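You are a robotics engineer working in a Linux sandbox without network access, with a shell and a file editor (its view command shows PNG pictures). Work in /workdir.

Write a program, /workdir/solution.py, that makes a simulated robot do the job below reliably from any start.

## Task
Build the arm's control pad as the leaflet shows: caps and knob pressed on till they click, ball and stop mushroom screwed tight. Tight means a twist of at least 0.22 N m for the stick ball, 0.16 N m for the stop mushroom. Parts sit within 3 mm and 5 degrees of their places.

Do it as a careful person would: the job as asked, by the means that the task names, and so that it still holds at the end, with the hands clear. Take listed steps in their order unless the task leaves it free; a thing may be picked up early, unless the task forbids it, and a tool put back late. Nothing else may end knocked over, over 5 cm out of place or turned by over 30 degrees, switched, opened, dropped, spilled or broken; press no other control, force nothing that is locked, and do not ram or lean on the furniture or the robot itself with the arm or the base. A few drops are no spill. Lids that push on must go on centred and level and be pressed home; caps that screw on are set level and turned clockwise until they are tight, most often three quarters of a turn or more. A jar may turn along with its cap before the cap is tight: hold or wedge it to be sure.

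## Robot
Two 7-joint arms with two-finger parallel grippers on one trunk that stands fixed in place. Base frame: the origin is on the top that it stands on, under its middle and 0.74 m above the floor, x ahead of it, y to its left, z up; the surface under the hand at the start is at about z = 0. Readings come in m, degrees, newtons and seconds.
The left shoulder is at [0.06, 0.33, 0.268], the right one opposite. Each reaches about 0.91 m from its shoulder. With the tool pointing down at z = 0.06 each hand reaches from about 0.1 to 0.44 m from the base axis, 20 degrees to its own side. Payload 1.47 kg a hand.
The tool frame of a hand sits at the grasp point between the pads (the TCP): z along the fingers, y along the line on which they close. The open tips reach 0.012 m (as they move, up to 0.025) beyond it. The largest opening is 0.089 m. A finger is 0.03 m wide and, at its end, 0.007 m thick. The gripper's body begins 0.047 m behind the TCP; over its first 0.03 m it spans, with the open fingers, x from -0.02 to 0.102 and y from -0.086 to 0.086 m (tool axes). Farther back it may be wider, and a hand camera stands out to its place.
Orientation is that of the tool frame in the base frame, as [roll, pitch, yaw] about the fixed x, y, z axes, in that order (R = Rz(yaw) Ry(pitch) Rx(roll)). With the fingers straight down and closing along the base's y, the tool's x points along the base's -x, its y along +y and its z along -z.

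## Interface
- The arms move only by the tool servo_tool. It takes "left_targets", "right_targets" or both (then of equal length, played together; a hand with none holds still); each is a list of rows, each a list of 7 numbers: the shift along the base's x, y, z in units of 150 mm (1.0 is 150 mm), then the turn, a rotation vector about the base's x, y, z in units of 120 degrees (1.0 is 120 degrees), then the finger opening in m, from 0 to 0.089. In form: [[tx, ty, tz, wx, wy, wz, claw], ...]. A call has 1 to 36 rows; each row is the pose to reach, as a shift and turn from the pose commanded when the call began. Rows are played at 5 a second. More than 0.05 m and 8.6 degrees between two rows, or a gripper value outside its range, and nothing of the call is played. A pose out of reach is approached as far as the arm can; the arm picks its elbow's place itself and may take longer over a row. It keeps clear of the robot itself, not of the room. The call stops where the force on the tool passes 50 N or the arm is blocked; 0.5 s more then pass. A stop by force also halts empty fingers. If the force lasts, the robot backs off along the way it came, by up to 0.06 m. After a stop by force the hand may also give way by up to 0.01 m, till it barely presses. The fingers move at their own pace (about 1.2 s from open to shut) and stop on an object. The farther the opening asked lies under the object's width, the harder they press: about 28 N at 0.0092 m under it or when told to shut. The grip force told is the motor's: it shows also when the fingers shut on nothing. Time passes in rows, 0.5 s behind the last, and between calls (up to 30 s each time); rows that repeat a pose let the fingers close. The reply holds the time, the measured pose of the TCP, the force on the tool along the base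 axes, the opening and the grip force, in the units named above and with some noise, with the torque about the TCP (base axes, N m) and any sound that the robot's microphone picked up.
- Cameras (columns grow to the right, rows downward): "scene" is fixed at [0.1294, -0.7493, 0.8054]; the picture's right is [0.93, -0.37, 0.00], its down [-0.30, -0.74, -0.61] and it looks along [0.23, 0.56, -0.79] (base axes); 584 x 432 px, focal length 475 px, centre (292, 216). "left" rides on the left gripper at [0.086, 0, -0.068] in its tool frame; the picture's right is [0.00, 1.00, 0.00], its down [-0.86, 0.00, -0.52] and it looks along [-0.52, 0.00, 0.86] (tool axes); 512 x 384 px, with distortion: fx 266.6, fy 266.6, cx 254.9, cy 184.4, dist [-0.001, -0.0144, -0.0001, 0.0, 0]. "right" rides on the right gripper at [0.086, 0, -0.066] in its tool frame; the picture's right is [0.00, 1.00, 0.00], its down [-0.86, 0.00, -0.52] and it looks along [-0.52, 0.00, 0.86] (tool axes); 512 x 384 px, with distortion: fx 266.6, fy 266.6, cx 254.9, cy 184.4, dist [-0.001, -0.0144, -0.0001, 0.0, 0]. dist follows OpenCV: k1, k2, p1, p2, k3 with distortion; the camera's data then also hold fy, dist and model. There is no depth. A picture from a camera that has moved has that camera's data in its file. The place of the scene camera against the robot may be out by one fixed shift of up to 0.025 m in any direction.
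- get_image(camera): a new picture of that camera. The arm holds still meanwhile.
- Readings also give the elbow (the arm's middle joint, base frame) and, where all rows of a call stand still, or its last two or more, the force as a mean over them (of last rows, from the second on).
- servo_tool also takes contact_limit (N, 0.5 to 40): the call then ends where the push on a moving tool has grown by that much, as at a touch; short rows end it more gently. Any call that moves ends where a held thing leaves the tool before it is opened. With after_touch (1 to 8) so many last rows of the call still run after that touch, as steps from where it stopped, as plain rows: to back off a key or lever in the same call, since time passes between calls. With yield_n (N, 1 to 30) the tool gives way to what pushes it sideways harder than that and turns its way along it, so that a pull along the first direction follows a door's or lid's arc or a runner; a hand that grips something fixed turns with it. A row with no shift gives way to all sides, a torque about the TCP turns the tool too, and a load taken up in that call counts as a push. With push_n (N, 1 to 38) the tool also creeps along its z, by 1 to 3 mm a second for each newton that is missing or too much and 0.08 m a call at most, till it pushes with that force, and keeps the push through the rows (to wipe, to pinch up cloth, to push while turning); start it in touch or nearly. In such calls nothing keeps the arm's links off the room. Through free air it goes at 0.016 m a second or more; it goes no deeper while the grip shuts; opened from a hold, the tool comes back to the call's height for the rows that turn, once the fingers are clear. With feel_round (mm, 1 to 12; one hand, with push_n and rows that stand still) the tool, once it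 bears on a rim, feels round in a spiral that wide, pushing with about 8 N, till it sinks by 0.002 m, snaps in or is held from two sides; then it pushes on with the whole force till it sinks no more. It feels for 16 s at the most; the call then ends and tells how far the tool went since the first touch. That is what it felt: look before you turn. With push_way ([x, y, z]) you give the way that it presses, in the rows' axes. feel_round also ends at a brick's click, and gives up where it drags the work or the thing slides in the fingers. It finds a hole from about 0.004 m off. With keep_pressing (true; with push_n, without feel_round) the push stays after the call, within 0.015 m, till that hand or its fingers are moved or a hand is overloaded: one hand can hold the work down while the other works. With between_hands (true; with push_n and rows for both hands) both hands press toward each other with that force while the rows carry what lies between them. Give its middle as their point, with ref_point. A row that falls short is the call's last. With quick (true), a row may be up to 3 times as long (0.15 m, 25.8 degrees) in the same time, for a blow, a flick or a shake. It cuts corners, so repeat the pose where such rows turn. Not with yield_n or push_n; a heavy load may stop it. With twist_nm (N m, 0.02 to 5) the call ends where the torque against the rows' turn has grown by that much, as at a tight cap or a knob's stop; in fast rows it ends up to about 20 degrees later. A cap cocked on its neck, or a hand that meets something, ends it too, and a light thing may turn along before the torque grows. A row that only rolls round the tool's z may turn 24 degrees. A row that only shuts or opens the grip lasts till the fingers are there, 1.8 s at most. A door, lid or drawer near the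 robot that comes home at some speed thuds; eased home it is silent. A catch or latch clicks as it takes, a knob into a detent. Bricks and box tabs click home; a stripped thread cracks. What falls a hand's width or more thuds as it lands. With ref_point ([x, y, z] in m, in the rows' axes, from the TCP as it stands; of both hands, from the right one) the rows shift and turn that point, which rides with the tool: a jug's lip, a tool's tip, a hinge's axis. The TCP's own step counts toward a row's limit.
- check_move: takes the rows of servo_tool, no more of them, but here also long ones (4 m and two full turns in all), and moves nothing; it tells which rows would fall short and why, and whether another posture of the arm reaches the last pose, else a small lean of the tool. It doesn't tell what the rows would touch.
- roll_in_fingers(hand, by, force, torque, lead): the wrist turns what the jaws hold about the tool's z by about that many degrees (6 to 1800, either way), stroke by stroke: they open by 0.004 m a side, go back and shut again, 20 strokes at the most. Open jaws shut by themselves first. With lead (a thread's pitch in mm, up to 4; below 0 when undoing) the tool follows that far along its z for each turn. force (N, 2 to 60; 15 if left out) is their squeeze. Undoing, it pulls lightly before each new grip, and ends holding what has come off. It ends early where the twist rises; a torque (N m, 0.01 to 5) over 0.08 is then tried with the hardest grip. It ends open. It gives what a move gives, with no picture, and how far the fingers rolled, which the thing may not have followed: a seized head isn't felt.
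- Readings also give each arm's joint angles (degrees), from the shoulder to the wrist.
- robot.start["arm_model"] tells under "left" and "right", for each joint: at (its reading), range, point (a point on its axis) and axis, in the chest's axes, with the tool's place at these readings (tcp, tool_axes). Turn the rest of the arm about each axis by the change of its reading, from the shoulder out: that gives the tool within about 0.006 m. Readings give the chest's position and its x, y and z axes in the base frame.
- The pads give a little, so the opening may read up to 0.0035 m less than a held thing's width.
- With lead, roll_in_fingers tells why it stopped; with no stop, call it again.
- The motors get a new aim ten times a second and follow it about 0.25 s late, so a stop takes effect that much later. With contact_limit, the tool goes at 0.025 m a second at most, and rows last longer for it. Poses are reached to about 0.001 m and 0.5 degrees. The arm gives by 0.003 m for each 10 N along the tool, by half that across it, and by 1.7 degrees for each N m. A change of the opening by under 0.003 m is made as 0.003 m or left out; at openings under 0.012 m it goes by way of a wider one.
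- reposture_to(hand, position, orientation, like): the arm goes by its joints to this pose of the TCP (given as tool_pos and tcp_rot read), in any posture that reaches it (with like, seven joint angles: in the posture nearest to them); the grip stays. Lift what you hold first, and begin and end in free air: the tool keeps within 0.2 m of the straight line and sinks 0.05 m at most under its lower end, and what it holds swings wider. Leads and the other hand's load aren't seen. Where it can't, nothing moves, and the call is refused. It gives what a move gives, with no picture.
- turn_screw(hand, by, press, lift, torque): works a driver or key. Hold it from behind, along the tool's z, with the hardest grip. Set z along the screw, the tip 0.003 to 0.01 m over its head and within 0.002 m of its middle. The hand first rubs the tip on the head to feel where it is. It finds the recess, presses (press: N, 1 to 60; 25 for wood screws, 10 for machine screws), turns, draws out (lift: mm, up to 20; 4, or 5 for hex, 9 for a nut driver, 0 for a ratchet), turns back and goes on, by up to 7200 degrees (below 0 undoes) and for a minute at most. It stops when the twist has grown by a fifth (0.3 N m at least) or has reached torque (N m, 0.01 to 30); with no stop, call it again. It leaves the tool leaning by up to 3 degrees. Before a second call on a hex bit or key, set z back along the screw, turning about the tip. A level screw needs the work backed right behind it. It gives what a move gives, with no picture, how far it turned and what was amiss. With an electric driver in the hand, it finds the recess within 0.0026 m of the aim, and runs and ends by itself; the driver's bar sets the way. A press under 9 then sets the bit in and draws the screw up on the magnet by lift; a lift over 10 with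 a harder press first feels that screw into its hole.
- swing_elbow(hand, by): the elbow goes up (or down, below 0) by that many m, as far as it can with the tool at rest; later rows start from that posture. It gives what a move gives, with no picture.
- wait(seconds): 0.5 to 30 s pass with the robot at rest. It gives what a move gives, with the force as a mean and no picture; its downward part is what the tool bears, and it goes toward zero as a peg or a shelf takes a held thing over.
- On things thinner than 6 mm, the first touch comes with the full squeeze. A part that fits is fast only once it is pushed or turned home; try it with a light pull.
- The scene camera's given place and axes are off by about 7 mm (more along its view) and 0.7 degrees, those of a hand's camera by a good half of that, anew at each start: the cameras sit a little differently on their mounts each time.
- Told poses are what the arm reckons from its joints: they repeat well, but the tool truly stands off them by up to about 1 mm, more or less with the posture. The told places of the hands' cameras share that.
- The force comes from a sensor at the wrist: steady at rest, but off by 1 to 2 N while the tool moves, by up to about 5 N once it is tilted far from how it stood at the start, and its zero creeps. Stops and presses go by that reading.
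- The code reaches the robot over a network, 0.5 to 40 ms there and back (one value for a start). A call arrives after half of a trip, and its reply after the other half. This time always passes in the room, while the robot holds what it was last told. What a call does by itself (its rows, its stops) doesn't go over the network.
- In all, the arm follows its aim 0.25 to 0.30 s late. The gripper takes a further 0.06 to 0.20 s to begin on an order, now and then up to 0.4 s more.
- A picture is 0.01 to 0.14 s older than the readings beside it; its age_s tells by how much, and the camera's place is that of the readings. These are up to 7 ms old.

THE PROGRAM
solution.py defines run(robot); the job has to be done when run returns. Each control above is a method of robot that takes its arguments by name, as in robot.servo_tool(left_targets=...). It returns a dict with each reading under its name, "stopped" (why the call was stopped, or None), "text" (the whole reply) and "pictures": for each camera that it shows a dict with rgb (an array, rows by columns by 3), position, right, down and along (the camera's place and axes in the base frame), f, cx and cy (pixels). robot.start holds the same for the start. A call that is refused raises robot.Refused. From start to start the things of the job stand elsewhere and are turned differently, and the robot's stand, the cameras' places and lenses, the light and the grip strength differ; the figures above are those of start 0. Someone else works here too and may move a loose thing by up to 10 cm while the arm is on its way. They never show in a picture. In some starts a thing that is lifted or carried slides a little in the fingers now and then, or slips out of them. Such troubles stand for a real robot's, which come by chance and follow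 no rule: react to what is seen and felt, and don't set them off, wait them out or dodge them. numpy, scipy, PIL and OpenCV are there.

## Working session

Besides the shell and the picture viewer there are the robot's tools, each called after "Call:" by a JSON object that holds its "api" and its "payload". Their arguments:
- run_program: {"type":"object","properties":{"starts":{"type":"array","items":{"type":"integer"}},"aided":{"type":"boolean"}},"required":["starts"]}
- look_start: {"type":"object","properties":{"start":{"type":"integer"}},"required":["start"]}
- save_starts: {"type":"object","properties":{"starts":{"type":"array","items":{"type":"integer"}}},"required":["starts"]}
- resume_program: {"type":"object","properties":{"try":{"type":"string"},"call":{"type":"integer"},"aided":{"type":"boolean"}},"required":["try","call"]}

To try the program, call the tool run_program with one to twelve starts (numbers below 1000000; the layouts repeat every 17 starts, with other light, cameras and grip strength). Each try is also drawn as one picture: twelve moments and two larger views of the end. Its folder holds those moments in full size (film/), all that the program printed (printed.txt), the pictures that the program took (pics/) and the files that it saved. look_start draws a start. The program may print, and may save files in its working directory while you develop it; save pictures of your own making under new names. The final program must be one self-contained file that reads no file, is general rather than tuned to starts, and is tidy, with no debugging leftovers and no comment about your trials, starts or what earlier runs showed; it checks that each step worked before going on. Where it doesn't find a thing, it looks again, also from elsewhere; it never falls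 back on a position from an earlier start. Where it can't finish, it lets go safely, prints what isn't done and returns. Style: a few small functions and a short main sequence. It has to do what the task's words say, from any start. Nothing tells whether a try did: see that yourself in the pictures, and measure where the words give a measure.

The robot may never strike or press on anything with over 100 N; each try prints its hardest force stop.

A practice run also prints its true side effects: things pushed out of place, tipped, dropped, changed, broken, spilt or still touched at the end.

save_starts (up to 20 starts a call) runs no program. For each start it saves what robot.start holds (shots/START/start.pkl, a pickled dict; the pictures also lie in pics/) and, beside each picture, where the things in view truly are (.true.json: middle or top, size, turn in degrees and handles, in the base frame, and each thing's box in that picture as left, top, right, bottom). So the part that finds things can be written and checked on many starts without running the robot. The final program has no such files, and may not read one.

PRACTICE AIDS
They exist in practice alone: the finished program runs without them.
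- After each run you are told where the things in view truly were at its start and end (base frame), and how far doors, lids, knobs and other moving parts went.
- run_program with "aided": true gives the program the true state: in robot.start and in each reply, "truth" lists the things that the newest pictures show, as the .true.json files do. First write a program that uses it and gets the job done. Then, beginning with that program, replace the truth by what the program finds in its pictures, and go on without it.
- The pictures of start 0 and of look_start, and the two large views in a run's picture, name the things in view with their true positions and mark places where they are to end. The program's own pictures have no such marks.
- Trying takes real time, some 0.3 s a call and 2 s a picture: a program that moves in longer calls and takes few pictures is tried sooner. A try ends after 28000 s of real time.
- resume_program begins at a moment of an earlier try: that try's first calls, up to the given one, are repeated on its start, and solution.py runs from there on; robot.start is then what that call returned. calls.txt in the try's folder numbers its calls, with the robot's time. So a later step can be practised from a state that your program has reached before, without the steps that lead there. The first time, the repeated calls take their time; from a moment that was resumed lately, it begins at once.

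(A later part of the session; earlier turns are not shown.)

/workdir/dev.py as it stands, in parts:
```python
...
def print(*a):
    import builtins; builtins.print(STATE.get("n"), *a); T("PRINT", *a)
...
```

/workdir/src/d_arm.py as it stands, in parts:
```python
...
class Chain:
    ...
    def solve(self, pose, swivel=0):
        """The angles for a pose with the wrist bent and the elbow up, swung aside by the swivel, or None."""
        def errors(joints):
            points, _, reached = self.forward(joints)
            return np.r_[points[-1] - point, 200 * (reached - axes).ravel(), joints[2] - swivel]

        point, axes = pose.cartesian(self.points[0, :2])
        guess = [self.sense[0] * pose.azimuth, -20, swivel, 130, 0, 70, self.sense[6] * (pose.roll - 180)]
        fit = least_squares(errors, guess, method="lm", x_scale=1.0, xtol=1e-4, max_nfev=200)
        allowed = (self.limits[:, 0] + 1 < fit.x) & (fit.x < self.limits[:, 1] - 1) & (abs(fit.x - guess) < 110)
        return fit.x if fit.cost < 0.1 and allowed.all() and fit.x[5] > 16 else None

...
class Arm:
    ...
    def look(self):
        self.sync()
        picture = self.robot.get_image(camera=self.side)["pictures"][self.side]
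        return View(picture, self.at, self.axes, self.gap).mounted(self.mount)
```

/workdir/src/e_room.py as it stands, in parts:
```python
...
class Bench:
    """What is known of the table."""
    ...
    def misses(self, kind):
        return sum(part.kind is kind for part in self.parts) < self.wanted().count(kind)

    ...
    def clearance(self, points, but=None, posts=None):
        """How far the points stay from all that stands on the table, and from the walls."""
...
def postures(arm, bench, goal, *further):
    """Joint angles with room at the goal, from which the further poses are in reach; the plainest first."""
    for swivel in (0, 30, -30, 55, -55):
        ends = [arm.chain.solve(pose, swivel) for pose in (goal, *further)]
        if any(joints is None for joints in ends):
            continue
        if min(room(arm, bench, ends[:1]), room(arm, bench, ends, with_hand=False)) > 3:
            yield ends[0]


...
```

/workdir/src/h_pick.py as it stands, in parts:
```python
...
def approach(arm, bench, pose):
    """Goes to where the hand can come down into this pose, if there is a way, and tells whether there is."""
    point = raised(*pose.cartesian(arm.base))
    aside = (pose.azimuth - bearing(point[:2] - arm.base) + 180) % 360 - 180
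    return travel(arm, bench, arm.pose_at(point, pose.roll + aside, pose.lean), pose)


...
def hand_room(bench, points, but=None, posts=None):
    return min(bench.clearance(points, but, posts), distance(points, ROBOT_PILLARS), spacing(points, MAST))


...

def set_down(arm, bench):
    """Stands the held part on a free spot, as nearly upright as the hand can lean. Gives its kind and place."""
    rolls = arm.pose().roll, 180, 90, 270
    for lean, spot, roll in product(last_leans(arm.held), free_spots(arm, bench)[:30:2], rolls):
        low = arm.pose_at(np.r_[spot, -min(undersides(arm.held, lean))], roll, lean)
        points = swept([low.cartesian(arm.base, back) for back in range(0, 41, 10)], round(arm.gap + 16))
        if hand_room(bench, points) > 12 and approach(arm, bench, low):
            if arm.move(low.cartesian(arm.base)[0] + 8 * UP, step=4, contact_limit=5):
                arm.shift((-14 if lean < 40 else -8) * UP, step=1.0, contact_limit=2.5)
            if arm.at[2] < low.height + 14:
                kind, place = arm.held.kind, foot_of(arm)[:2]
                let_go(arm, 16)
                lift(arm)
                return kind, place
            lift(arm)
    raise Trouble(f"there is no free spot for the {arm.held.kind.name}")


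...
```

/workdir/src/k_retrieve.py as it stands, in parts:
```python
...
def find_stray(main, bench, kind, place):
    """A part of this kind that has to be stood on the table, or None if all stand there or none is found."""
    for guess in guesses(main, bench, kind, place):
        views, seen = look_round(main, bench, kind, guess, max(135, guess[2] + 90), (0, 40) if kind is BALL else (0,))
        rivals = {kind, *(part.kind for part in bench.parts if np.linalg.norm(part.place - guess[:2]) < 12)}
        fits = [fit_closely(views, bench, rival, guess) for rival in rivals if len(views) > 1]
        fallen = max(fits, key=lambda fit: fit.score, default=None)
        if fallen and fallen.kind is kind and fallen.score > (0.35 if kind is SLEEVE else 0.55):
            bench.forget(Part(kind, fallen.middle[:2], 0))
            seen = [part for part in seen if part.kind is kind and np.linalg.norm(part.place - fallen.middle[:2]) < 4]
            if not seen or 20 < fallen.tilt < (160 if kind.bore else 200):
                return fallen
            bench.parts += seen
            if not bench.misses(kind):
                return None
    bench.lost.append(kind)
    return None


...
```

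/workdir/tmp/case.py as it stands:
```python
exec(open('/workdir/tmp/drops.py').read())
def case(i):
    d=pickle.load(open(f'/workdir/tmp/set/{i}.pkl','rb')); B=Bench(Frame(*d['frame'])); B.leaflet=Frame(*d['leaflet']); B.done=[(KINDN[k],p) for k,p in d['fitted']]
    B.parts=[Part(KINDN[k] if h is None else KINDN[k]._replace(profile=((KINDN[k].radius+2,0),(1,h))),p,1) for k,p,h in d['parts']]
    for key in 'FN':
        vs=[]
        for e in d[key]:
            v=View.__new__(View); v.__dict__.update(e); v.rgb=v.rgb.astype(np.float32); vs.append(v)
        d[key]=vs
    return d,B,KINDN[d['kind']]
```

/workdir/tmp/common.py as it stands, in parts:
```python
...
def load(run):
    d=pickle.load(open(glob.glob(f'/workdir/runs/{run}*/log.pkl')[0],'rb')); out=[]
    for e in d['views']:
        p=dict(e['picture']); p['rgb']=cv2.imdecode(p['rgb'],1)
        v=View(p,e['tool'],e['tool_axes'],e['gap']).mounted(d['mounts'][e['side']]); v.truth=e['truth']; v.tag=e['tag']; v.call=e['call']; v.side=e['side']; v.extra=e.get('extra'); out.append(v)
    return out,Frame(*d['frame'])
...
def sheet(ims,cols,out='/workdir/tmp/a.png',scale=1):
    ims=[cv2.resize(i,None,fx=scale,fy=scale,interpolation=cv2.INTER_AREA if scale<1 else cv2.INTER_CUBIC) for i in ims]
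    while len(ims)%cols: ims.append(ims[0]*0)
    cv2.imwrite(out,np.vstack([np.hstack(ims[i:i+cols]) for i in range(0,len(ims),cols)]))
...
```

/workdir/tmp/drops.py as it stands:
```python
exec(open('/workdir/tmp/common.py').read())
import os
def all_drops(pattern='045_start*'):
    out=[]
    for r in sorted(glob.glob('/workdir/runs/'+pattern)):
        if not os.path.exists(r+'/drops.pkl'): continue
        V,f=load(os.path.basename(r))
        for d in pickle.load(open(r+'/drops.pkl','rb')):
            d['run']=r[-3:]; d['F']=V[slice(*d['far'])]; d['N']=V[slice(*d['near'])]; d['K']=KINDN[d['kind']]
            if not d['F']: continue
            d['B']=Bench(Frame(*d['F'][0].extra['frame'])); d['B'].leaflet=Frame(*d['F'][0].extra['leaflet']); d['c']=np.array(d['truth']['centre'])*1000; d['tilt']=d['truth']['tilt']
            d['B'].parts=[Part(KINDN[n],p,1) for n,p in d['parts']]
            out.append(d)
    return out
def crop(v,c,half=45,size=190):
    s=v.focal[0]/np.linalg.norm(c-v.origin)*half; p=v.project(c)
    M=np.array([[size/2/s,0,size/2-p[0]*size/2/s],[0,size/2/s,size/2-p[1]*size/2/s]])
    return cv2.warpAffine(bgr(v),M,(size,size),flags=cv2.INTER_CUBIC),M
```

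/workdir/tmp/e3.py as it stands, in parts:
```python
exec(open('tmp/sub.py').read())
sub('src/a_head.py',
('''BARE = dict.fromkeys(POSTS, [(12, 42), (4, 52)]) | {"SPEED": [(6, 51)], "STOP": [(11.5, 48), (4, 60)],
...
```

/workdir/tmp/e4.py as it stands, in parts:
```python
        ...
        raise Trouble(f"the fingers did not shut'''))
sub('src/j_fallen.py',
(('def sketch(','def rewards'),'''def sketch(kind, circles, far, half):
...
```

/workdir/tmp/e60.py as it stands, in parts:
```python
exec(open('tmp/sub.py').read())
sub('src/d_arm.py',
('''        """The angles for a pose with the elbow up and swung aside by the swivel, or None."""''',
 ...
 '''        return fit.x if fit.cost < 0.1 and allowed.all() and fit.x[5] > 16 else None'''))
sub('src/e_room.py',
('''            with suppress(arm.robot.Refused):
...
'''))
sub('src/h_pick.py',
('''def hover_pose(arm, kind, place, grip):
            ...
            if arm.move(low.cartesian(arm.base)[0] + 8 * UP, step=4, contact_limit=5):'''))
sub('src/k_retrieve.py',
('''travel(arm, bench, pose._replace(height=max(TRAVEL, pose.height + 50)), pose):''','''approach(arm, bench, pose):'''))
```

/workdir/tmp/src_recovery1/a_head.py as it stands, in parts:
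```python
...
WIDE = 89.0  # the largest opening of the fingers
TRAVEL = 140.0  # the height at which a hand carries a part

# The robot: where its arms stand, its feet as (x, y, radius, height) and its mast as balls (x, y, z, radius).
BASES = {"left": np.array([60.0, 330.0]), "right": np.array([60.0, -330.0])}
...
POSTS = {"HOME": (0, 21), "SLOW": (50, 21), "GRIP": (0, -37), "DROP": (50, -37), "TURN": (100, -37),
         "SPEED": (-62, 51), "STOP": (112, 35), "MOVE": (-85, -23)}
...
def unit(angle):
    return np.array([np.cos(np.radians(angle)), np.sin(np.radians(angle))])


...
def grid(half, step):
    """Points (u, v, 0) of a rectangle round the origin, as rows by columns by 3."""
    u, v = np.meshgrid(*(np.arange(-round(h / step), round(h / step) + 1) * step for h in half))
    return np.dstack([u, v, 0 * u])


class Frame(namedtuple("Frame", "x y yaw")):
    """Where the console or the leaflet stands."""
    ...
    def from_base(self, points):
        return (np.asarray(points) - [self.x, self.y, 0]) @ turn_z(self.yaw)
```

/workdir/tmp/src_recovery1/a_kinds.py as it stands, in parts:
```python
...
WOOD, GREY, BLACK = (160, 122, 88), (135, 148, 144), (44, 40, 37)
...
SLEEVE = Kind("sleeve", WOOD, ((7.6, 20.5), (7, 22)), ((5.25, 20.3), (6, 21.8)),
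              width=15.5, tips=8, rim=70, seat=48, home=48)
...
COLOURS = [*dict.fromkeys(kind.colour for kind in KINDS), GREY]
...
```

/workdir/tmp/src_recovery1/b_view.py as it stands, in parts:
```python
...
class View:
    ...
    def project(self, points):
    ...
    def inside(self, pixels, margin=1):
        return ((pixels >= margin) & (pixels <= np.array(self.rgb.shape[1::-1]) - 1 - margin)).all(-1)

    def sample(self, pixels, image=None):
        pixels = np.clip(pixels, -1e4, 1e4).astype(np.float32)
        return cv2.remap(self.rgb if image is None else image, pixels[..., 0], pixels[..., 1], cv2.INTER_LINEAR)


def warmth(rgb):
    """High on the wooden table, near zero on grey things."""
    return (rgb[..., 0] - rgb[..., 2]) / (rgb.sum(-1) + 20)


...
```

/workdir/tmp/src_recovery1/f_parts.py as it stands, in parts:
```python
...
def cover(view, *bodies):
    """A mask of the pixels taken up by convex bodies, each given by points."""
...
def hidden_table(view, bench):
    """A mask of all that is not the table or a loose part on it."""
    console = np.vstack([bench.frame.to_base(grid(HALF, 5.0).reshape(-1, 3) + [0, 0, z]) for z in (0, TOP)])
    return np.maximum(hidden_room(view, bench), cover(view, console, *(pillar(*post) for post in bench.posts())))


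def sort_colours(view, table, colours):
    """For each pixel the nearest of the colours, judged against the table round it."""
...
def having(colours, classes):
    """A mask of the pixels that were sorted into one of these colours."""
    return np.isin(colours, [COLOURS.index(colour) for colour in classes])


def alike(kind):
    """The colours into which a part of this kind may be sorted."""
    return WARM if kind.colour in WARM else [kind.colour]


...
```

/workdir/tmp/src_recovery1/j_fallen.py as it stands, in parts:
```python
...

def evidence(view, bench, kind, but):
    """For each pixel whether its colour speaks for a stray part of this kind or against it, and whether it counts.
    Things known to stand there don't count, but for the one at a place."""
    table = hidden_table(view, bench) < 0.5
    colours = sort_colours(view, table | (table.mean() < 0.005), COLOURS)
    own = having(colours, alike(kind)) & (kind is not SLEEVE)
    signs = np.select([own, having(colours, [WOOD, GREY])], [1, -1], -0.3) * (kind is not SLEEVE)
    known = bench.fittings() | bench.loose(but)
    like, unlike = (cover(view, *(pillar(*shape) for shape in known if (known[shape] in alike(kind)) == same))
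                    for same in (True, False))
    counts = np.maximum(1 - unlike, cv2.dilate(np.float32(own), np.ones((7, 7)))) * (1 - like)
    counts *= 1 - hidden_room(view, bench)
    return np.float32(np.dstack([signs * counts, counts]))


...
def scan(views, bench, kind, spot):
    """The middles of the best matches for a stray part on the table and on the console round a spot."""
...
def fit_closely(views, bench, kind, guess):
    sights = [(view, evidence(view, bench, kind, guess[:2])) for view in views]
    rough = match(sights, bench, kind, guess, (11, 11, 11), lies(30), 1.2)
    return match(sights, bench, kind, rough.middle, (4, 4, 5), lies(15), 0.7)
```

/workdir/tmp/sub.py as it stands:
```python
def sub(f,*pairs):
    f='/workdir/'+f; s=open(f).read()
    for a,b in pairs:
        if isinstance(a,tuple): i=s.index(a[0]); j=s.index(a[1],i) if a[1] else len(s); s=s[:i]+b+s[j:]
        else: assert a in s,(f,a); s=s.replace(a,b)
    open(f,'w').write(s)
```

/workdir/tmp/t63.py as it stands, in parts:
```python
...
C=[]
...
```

View /workdir/tmp/a.png

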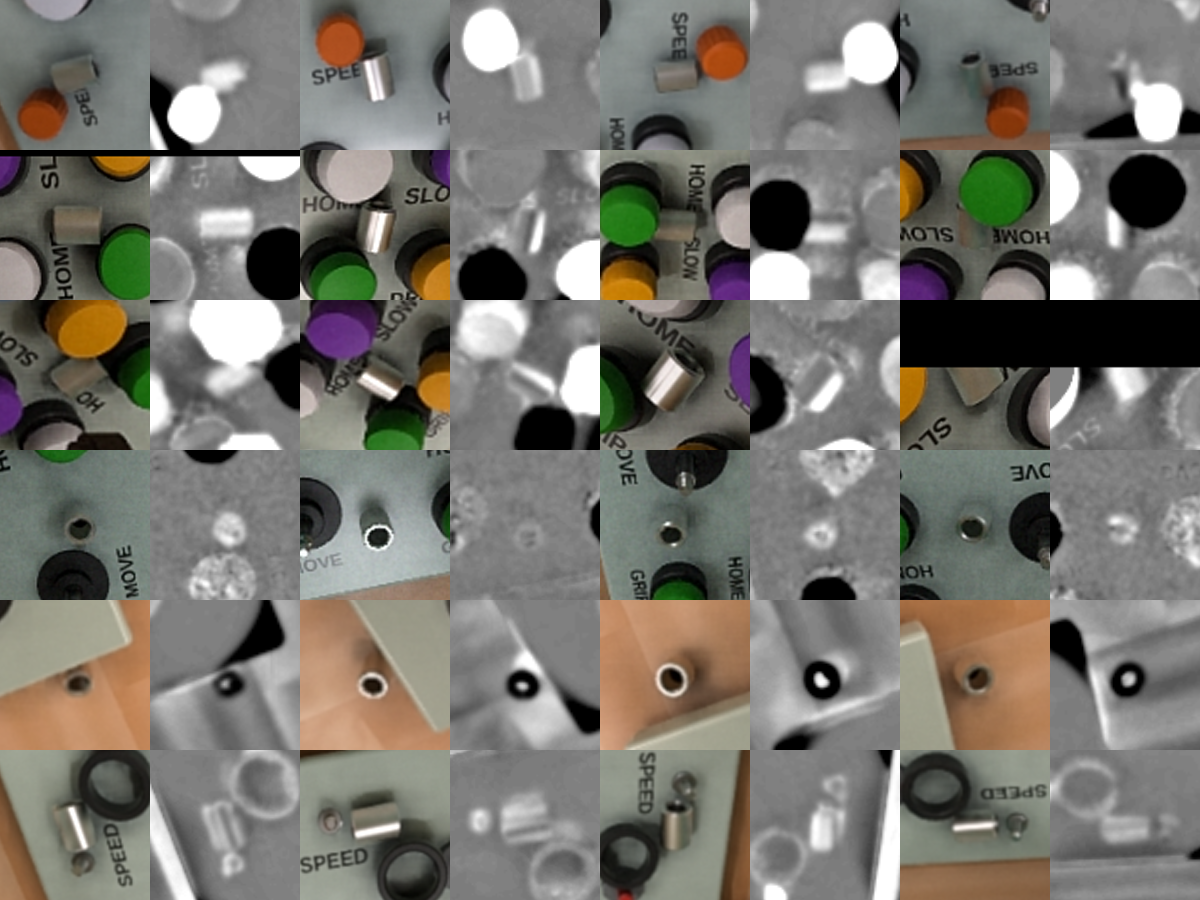

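```bash
cd /workdir; export OMP_NUM_THREADS=1; cat > tmp/e61.py <<'E'
exec(open('tmp/sub.py').read())
sub('src/j_fallen.py',
('''def evidence(view, bench, kind, but):''','''def mirroring(view, table):
    """The pixels that may show the sleeve. It mirrors the room: warmer than the console, colder than the table."""
    warm = np.uint8(128 + 200 * np.clip(warmth(cv2.GaussianBlur(view.rgb, (0, 0), 1)), -0.6, 0.6))
    return (np.float32(warm) - cv2.medianBlur(warm, 51)) * np.where(table, -0.4, 1) > 4


def evidence(view, bench, kind, but):'''),
('''    own = having(colours, alike(kind)) & (kind is not SLEEVE)
    signs = np.select([own, having(colours, [WOOD, GREY])], [1, -1], -0.3) * (kind is not SLEEVE)
''','''    own, plain = having(colours, alike(kind)) & (kind is not SLEEVE), having(colours, [WOOD, GREY])
    signs = 0.7 * plain * mirroring(view, table) - 0.1 if kind is SLEEVE else np.select([own, plain], [1, -1], -0.3)
'''))
E
python3 tmp/e61.py; cat > tmp/t64.py <<'E'
sys_argv=1
import sys; sys.argv.append('x')
exec(open('/workdir/tmp/t63.py').read())
for r in sorted(glob.glob('runs/04[78]*/log.pkl')):
    V,f=load(r.split('/')[1]); G=[v for v in V if v.extra['step'] and v.extra['step'][0]=='sleeve' and 'guesses' in v.tag][:4]; N=[v for v in V if v.extra['step'] and v.extra['step'][0]=='sleeve' and 'find_stray' in v.tag][:4]
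    ts=[t for v in G+N for t in v.truth if 'sleeve' in t['name']]
    if G and ts:
        B=Bench(Frame(*G[0].extra['frame'])); B.leaflet=Frame(*G[0].extra['leaflet']); C.append((r[5:17],G,N,B,np.array(ts[0]['centre'])*1000,ts[0]['tilt']))
for n,F,N,B,c,t in C:
    if np.linalg.norm(B.frame.from_base(c)[:2]-POSTS['MOVE'])<6: continue
    S=scan(F,B,SLEEVE,c*[1,1,0]+[20,10,0]); out=[]
    for m in S:
        k=fit_closely(F,B,SLEEVE,m); out.append(f"{'HIT' if np.linalg.norm(k.middle-c)<6 else B.frame.from_base(m).round().astype(int)} {k.score:.2f}")
    k=fit_closely(N or F,B,SLEEVE,c+[3,-3,2])
    print(n,t,'close',round(k.score,2),k.tilt,'e',np.linalg.norm(k.middle-c).round(1),'|',out,flush=True)
E
time python3 tmp/t64.py
```

```text
050_start809 None close 0.26 90 e 0.3 | []
049_start803 None close 0.32 90 e 1.5 | []
049_start803 None close 0.45 90 e 2.5 | ['HIT 0.47', '[107 -23  48] 0.28', '[ 57 -24  48] 0.27']
049_start806 None close 1.08 0 e 2.6 | ['HIT 1.04']
049_start802 None close 1.36 180 e 0.9 | ['HIT 1.29']
15 0 close 0.93 180 e 1.1 | ['[-66  48  56] 0.64', 'HIT 0.83', '[ -46 -112   12] 0.15']
36 90 close 0.46 90 e 3.9 | ['[-111   51   48] 0.69', 'HIT 0.30', '[-24  13  50] 0.11']
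47 0 close 1.55 165 e 3.0 | ['HIT 0.84', '[ 74 -26  48] 0.43', '[115  52  50] 0.11']
54 0 close 1.37 180 e 1.2 | ['HIT 1.05', '[55 32 48] 0.21', '[  6 -27  43] 0.18']
80 0 close 1.09 180 e 1.7 | ['[51 53 56] 0.17', '[111  54  52] 0.16']
047_start702 180 close 1.62 165 e 4.2 | ['[316 -20  12] 0.82', 'HIT 1.36', '[229 -48  14] 0.28']
047_start703 180 close 0.74 180 e 2.3 | ['[-213  -46    7] 0.30']
047_start704 90 close 0.8 90 e 0.8 | ['HIT 0.92', '[ 283 -150   11] 0.53', '[ 399 -165    9] 0.22']
047_start706 90 close 0.75 90 e 1.2 | ['[270 -75  18] 0.30', 'HIT 0.82']
047_start707 90 close 1.03 90 e 1.3 | ['HIT 1.11', '[297  50  18] 0.31', '[176 215   7] 0.31']
real	1m46.906s
user	1m42.778s
sys	0m3.990s
```

```bash
cd /workdir; export OMP_NUM_THREADS=1; cat > tmp/t65.py <<'E'
import sys; sys.argv.append('x')
exec(open('/workdir/tmp/t63.py').read())
ims=[]
for n,F,N,B,c,t in C[:3]+[x for x in C if x[0] in (36,80)]:
    for v in F[:4]:
        im,M=crop(v,c,40,150); e=evidence(v,B,SLEEVE,None); vis=np.dstack([100*e[...,1]+150*np.clip(e[...,0],0,1)]*3); vis[...,2]=np.where(e[...,1]<0.5,90,vis[...,2])
        ims+=[im,cv2.warpAffine(np.uint8(vis),M,(150,150))]
sheet(ims,8)
E
python3 tmp/t65.py
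```

```text
(no output)
```

View /workdir/tmp/a.png

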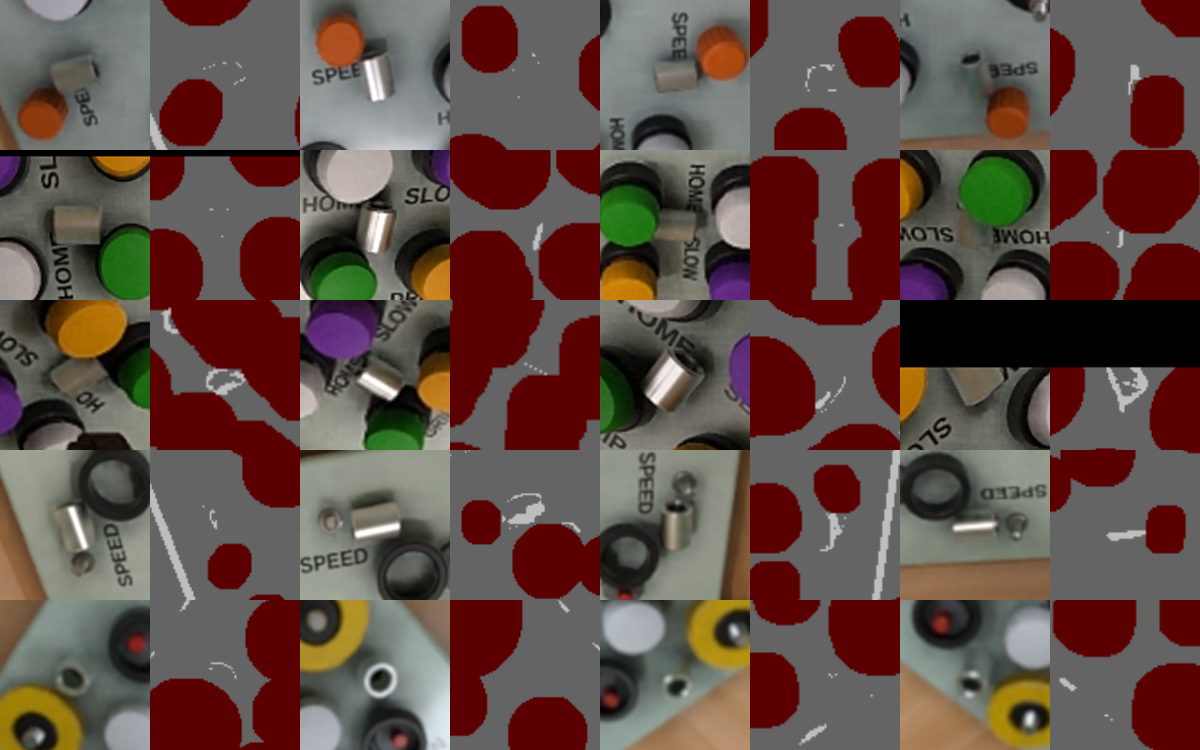

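```bash
cd /workdir; export OMP_NUM_THREADS=1; cat > tmp/e62.py <<'E'
exec(open('tmp/sub.py').read())
sub('src/j_fallen.py',
('''    warm = np.uint8(128 + 200 * np.clip(warmth(cv2.GaussianBlur(view.rgb, (0, 0), 1)), -0.6, 0.6))
    return (np.float32(warm) - cv2.medianBlur(warm, 51)) * np.where(table, -0.4, 1) > 4
''','''    rgb, around = cv2.GaussianBlur(view.rgb, (0, 0), 1), np.float32(cv2.medianBlur(np.uint8(view.rgb), 51))
    change = (warmth(rgb) - warmth(around)) * np.where(table, -0.4, 1)
    return (0.02 < change) & (change < 0.15) & (rgb[..., 1] > 0.5 * around[..., 1])
'''),
('''    own, plain = having(colours, alike(kind)) & (kind is not SLEEVE), having(colours, [WOOD, GREY])
    signs = 0.7 * plain * mirroring(view, table) - 0.1 if kind is SLEEVE else np.select([own, plain], [1, -1], -0.3)
''','''    own, plain = having(colours, alike(kind)) & (kind is not SLEEVE), having(colours, [WOOD, GREY])
    signs = 0.6 * mirroring(view, table) - 0.1 if kind is SLEEVE else np.select([own, plain], [1, -1], -0.3)
'''))
E
python3 tmp/e62.py; python3 tmp/t64.py
```

```text
050_start809 None close 0.59 90 e 0.3 | ['HIT 0.59', '[47 34 43] 0.16']
049_start803 None close 0.62 90 e 1.5 | ['[43 34 43] 0.16', 'HIT 0.63', '[ 2 32 50] 0.10']
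049_start803 None close 0.45 90 e 3.3 | ['HIT 0.48', '[107 -23  48] 0.31', '[ 59 -24  48] 0.28']
049_start806 None close 1.17 180 e 2.6 | ['HIT 1.13', '[46 33 43] 0.11']
049_start802 None close 1.56 180 e 0.9 | ['HIT 1.48']
15 0 close 1.02 180 e 1.1 | ['[-66  48  56] 0.62', '[45 -3 43] 0.53', 'HIT 0.91']
36 90 close 0.48 90 e 3.9 | ['[-111   51   48] 0.68', 'HIT 0.28', '[48 91 66] 0.16']
47 0 close 1.81 165 e 3.0 | ['HIT 1.02', '[ 74 -26  48] 0.43', '[115  52  50] 0.10']
54 0 close 1.37 180 e 1.2 | ['HIT 1.05', '[52 39 48] 0.29', '[  6 -27  43] 0.18']
80 0 close 1.07 180 e 1.7 | ['[51 53 56] 0.29', '[111  54  52] 0.16']
047_start702 180 close 1.89 165 e 4.2 | ['[316 -20  12] 1.42', 'HIT 1.68', '[227 -49  14] 0.34']
047_start703 180 close 0.77 180 e 2.3 | ['[ -51 -125    9] 1.20', '[-213  -46    7] 0.30']
047_start704 90 close 1.28 90 e 0.8 | ['[ 397 -162   14] 1.20', '[416 -65  16] 1.11', 'HIT 1.40']
047_start706 90 close 1.28 90 e 0.7 | ['[268 -75  18] 1.17', 'HIT 1.41']
047_start707 90 close 1.42 90 e 1.3 | ['HIT 1.54', '[298  50  18] 0.87', '[183 240   9] 0.40']
```

```bash
cd /workdir; export OMP_NUM_THREADS=1; cat > tmp/e63.py <<'E'
exec(open('tmp/sub.py').read())
sub('src/j_fallen.py',
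('''def mirroring(view, table):
    """The pixels that may show the sleeve. It mirrors the room: warmer than the console, colder than the table."""''',
'''def mirroring(view):
    """The pixels that may show the sleeve on the console: it mirrors the room, and so looks a little warmer."""'''),
('''    change = (warmth(rgb) - warmth(around)) * np.where(table, -0.4, 1)
''','''    change = warmth(rgb) - warmth(around)
'''),
('''0.6 * mirroring(view, table) - 0.1 if kind is SLEEVE''','''0.5 * (mirroring(view) & ~table) if kind is SLEEVE'''))
sub('src/k_retrieve.py',
('''            if not bench.misses(kind):
                return None''','''            if not bench.misses(kind) or np.linalg.norm(seen[0].place - place) < 25:
                return None'''))
sub('src/e_room.py',
('''        if any(joints is None for joints in ends):
''','''        if any(joints is None for joints in ends) or ends[0][3] > FOLDED:
'''))
sub('src/a_head.py',
('''TRAVEL = 140.0  # the height at which a hand carries a part
''','''TRAVEL = 140.0  # the height at which a hand carries a part
FOLDED, STRETCHED = 175.5, 16.0  # the angles of the elbow and of the wrist beyond which an arm may get stuck
'''))
sub('src/d_arm.py',('fit.x[5] > 16','fit.x[5] > STRETCHED'))
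E
python3 tmp/e63.py; python3 tmp/t64.py; grep -n "set_down" runs/050_start801/trace.txt | sed -n 1,14p | cut -c1-230
```

```text
050_start809 None close 0.71 90 e 0.3 | ['HIT 0.70', '[47 34 43] 0.17']
049_start803 None close 0.71 90 e 1.5 | ['HIT 0.72', '[43 34 43] 0.17', '[ 2 32 50] 0.11']
049_start803 None close 0.52 90 e 2.3 | ['HIT 0.55', '[107 -23  48] 0.32', '[ 57 -22  48] 0.30']
049_start806 None close 1.26 180 e 2.6 | ['HIT 1.22', '[46 33 43] 0.11']
049_start802 None close 1.46 180 e 0.9 | ['HIT 1.39']
15 0 close 1.12 180 e 1.1 | ['[-66  48  56] 0.67', '[45 -3 43] 0.54', 'HIT 1.01']
36 90 close 0.61 90 e 3.9 | ['[-111   51   48] 0.79', 'HIT 0.42', '[-27  17  50] 0.25']
47 0 close 1.59 165 e 3.0 | ['HIT 0.84', '[ 74 -26  48] 0.53', '[115  52  50] 0.16']
54 0 close 1.43 180 e 1.2 | ['HIT 1.15', '[54 39 43] 0.31', '[  6 -27  43] 0.20']
80 0 close 1.18 180 e 1.7 | ['[59 58 56] 0.43', '[111  54  52] 0.21', '[69 -3 45] 0.11']
047_start702 180 close 1.7 165 e 3.8 | ['[316 -20  12] 0.87', 'HIT 1.46', '[229 -48  14] 0.43']
047_start703 180 close 0.86 180 e 2.3 | ['[-213  -46    7] 0.46', '[ -49 -124    7] 0.24', '[-77  82  48] 0.15']
047_start704 90 close 0.73 90 e 0.8 | ['[ 399 -165    9] 0.39', '[ 286 -150   14] 0.66', 'HIT 0.86']
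047_start706 90 close 0.62 90 e 1.2 | ['HIT 0.68', '[268 -75  18] 0.21']
047_start707 90 close 0.71 90 e 0.9 | ['HIT 0.80', '[297  53  20] 0.40', '[286 190   7] 0.36']
214:156 216 r set_down/set_down/approach F [ 254.9 -103.9  107.3] f [-0.   0.8  0.1] tz -0.04 g 29.5 tilt 15.2  
216:157 220 r fetch/set_down/set_down F [ 240.  -118.9   37.9] f [0.3 0.7 0.2] tz -0.03 g 15.1 tilt 15.2 contact=5 row 19 (): the held thing left the tool; the commanded pose is now the stopped in row 19 (right hand): the held thi
265:185 284 r set_down/set_down/approach F [ 170.9 -126.2  125.4] f [ 0.5 -1.6  0.1] tz -0.17 g 30.7 tilt 35.1  
267:186 285 r set_down/set_down/approach F [ 236.1 -131.3  119.4] f [ 0.2 -2.7 -0.5] tz -0.36 g 30.7 tilt 55.2  
269:187 291 r retrieve/set_down/set_down F [ 235.7 -132.    14.6] f [ 0.2 -2.6 -0.2] tz -0.35 g 30.7 tilt 55.1 contact=5  right joints allow a turn about the tool's z of: [70.0, -360.0]
270:188 294 r retrieve/set_down/set_down F [ 236.  -132.1    5.6] f [ 0.6 -2.7  0.1] tz -0.36 g 30.7 tilt 55.1 contact=2.5 row 12 (): touch by as much as was asked; the commanded pose now lies  right joints allow a turn about the 
271:189 295 r set_down/let_go/grip T [ 240.  -120.3   26. ] f [ 0.1 -2.7 -0.2] tz -0.35 g 47.3 tilt 55.1  right joints allow a turn about the tool's z of: [70.0, -360.0]
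272:190 297 r set_down/set_down/lift T [ 239.7 -120.7  140.3] f [ 0.1 -2.6 -0. ] tz -0.35 g 47.3 tilt 55.0  right joints allow a turn about the tool's z of: [10.0, -340.0]
362:248 424 r set_down/set_down/approach F [164.4 -38.7 109. ] f [-0.1 -0.8  0.4] tz -0.03 g 30.4 tilt 8.5  
364:249 425 r set_down/set_down/approach F [ 243.4 -117.6  104.4] f [-0.2 -0.3  0.4] tz -0.01 g 30.4 tilt 1.2  
366:250 431 r retrieve/set_down/set_down F [ 245.9 -114.9    8.3] f [-0.3 -0.2  0.4] tz -0.01 g 30.4 tilt 1.2 contact=5  right joints allow a turn about the tool's z of: [180.0, -230.0]
367:251 434 r retrieve/set_down/set_down F [ 246.3 -114.7    0.4] f [-0.1 -0.1  1.1] tz -0.02 g 30.4 tilt 1.3 contact=2.5 row 11 (): touch by as much as was asked; the commanded pose now lies  right joints allow a turn about the t
368:252 435 r set_down/let_go/grip T [ 240.4 -119.4   35.4] f [-0.3 -0.3  0.7] tz -0.02 g 46.0 tilt 1.3  right joints allow a turn about the tool's z of: [180.0, -230.0]
369:253 436 r set_down/set_down/lift T [ 238.8 -121.2  139.9] f [-0.3 -0.2  0.4] tz -0.02 g 46.0 tilt 1.3  right joints allow a turn about the tool's z of: [220.0, -240.0]
```

```bash
cd /workdir; export OMP_NUM_THREADS=1; sed -i 's/(0.35 if kind is SLEEVE else 0.55)/(0.45 if kind is SLEEVE else 0.55)/' src/k_retrieve.py; cat > tmp/t66.py <<'E'
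exec(open('/workdir/tmp/drops.py').read())
cv2.setNumThreads(1)
free,occ=[],{}
for r in sorted(glob.glob('runs/049*/log.pkl')+glob.glob('runs/050*/log.pkl')):
    V,f=load(r.split('/')[1]); F=[]
    for v in [v for v in V if 'seen_again' in v.tag and v.tool[2]>120]:
        B=Bench(Frame(*v.extra['frame'])); B.leaflet=Frame(*v.extra['leaflet'])
        hidden=hidden_table(v,B); col=sort_colours(v,hidden<0.5,COLOURS[:-1]); things=np.float32(~having(col,[WOOD])&(hidden<0.5))
        T=[(t['name'],np.array(t['centre'])*1000) for t in v.truth if t['size'][0]<0.06]
        def share(s):
            px=v.project(grid((36,36),2.0)+[*s,6]); return (v.sample(px,things)*v.inside(px)).mean()
        for d in grid((60,60),30.).reshape(-1,3):
            s=v.tool[:2]+d[:2]
            if min(np.linalg.norm(c[:2]-s) for n,c in T)>85 and B.clearance([*s,0])>55: F.append(share(s))
        n,c=min(T,key=lambda t:np.linalg.norm(t[1][:2]-v.tool[:2]))
        if np.linalg.norm(c[:2]-v.tool[:2])<10: occ.setdefault(n,[]).append(min(share(c[:2]+30*unit(a)) for a in (0,90,180,270)))
    print(r[5:17],len(F),np.percentile(F,[50,90,100]).round(3) if F else ''); free+=F
print(np.mean(np.array(free)>0.03),np.mean(np.array(free)>0.05))
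for n,x in occ.items(): print(n,len(x),np.percentile(x,[0,20,50]).round(2))
E
python3 tmp/t66.py
```

```text
049_start801 3 [0. 0. 0.]
049_start802 33 [0. 0. 0.]
049_start803 10 [0. 0. 0.]
049_start804 7 [0. 0. 0.]Traceback (most recent call last):
  File "/workdir/tmp/t66.py", line 14, in <module>
    if min(np.linalg.norm(c[:2]-s) for n,c in T)>85 and B.clearance([*s,0])>55: F.append(share(s))
       ~~~^^^^^^^^^^^^^^^^^^^^^^^^^^^^^^^^^^^^^^
ValueError: min() iterable argument is empty
```

```bash
cd /workdir; export OMP_NUM_THREADS=1; sed -i "s/if 'seen_again' in v.tag and v.tool\[2\]>120\]/if 'seen_again' in v.tag and v.tool[2]>120 and any(t['size'][0]<0.06 for t in v.truth)]/; s/>85 and B.clearance/>80 and B.clearance/" tmp/t66.py; python3 tmp/t66.py
```

```text
049_start801 8 [0. 0. 0.]
049_start802 58 [0.   0.   0.01]
049_start803 31 [0. 0. 0.]
049_start804 15 [0.   0.02 0.26]
049_start805 143 [0.   0.09 0.23]
049_start806 64 [0.   0.   0.01]
050_start801 47 [0.   0.   0.22]
050_start804 39 [0.   0.   0.25]
050_start807 16 [0. 0. 0.]
050_start808 2 [0. 0. 0.]
050_start809 62 [0.   0.   0.08]
050_start810 51 [0.   0.   0.04]
0.08768656716417911 0.07835820895522388
button ring 64 [0.06 0.07 0.08]
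button cap 60 [0.08 0.1  0.11]
speed knob 10 [0.08 0.08 0.08]
stop collar 11 [0.2  0.2  0.21]
stop mushroom 11 [0.16 0.17 0.18]
dust disc 11 [0.14 0.15 0.15]
stick sleeve 10 [0.01 0.02 0.02]
stick ball 9 [0.12 0.12 0.13]
```

```bash
cd /workdir; export OMP_NUM_THREADS=1; cat > tmp/e64.py <<'E'
exec(open('tmp/sub.py').read())
sub('src/h_pick.py',
('''def set_down(arm, bench):''','''def looks_bare(arm, bench, spot):
    """Looks whether there is only table round a spot, as far as the hand and what it holds leave it in sight."""
    view, load = arm.look(), np.array(list(product((-35, 35), (-26, 26), (0, 50))))
    table = np.maximum(hidden_table(view, bench), cover(view, arm.at + load @ arm.axes.T)) < 0.5
    if table.mean() < 0.005:
        return True
    things, pixels = table & ~having(sort_colours(view, table, COLOURS), [WOOD]), view.project(grid((36, 36), 2) + spot)
    return np.mean(view.sample(pixels, np.float32(things)) * view.inside(pixels)) < 0.04


def set_down(arm, bench):'''),
('''hand_room(bench, points) > 12 and approach(arm, bench, low):''','''hand_room(bench, points) > 12 and approach(arm, bench, low) and looks_bare(arm, bench, [*spot, 6]):'''),
('''low.height + 14:''','''low.height + 10:'''))
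E
python3 tmp/e64.py; cat >> tmp/dev_drop.py <<'E'
_lb = looks_bare
def looks_bare(arm, bench, spot):
    r = _lb(arm, bench, spot)
    if not r: print("not bare", bench.frame.from_base(spot).round())
    return r
E
cp tmp/dev_drop.py devopt.py; ./build.sh; python3 - <<'E'
import glob,re
# contact heights of upright put-downs against the planned height
import numpy as np
Z=[]
for f in glob.glob('/workdir/runs/04[789]*/trace.txt')+glob.glob('/workdir/runs/050*/trace.txt'):
    L=open(f).read().split('\n')
    for i,l in enumerate(L):
        if 'set_down' in l and 'contact=2.5' in l:
            z=lambda s: float(s.split('[')[1].split(']')[0].split()[2]); a=[x for x in L[i-3:i] if 'contact=5' in x]
            if a: Z.append(z(l)-z(a[-1])+8)
print(len(Z),np.percentile(Z,[0,5,50,90,95,100]).round(1), np.sort(Z)[-22:].round(1))
E
grep -h "set_down.*contact=5.*touch" runs/04[789]*/trace.txt runs/050*/trace.txt | cut -c1-130
```

```text
1761 solution.py
179 [-2.1 -1.1  0.1  2.4  4.   8. ] [1.9 2.  2.2 2.4 2.5 2.5 2.7 2.8 2.8 3.3 3.3 3.6 4.  4.  4.1 4.4 4.7 6.2
 8.  8.  8.  8. ]
83 144 r retrieve/set_down/set_down F [268.8   0.3  14.7] f [ 0.1  0.1 -0.3] tz 0.0 g 32.7 tilt 0.1 contact=5 row 27 (): touch by 
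666 1124 l recover/set_down/set_down F [-120.7 -180.4   10. ] f [0.3 0.  1. ] tz 0.02 g 21.1 tilt 0.3 contact=5 row 26 (): touch b
167 341 r retrieve/set_down/set_down F [-240.2 -120.    12.2] f [-0.2 -0.4  0.3] tz 0.01 g 34.0 tilt 0.1 contact=5 row 27 (): touc
291 617 r retrieve/set_down/set_down F [-240.1 -120.2   11.1] f [ 0.6 -0.4  0.1] tz 0.01 g 32.8 tilt 0.2 contact=5 row 27 (): touc
321 681 r retrieve/set_down/set_down F [-240.1 -120.     9.9] f [ 0.7  0.5 -0.1] tz 0.01 g 34.0 tilt 0.1 contact=5 row 27 (): touc
382 817 r retrieve/set_down/set_down F [-239.7 -119.8    9.5] f [ 0.1  0.8 -0.7] tz 0.0 g 34.0 tilt 0.0 contact=5 row 27 (): touch
411 885 r retrieve/set_down/set_down F [-239.2 -120.3   11. ] f [-0.   0.3 -1.4] tz -0.01 g 32.8 tilt 0.0 contact=5 row 27 (): tou
440 948 r retrieve/set_down/set_down F [-240.8 -120.    10.9] f [ 0.3 -0.2 -0.8] tz 0.01 g 34.0 tilt 0.1 contact=5 row 27 (): touc
```

```bash
cd /workdir; sed -i 's/low.height + 10:/low.height + 16:/' src/h_pick.py; ./build.sh
```

```text
1761 solution.py
```

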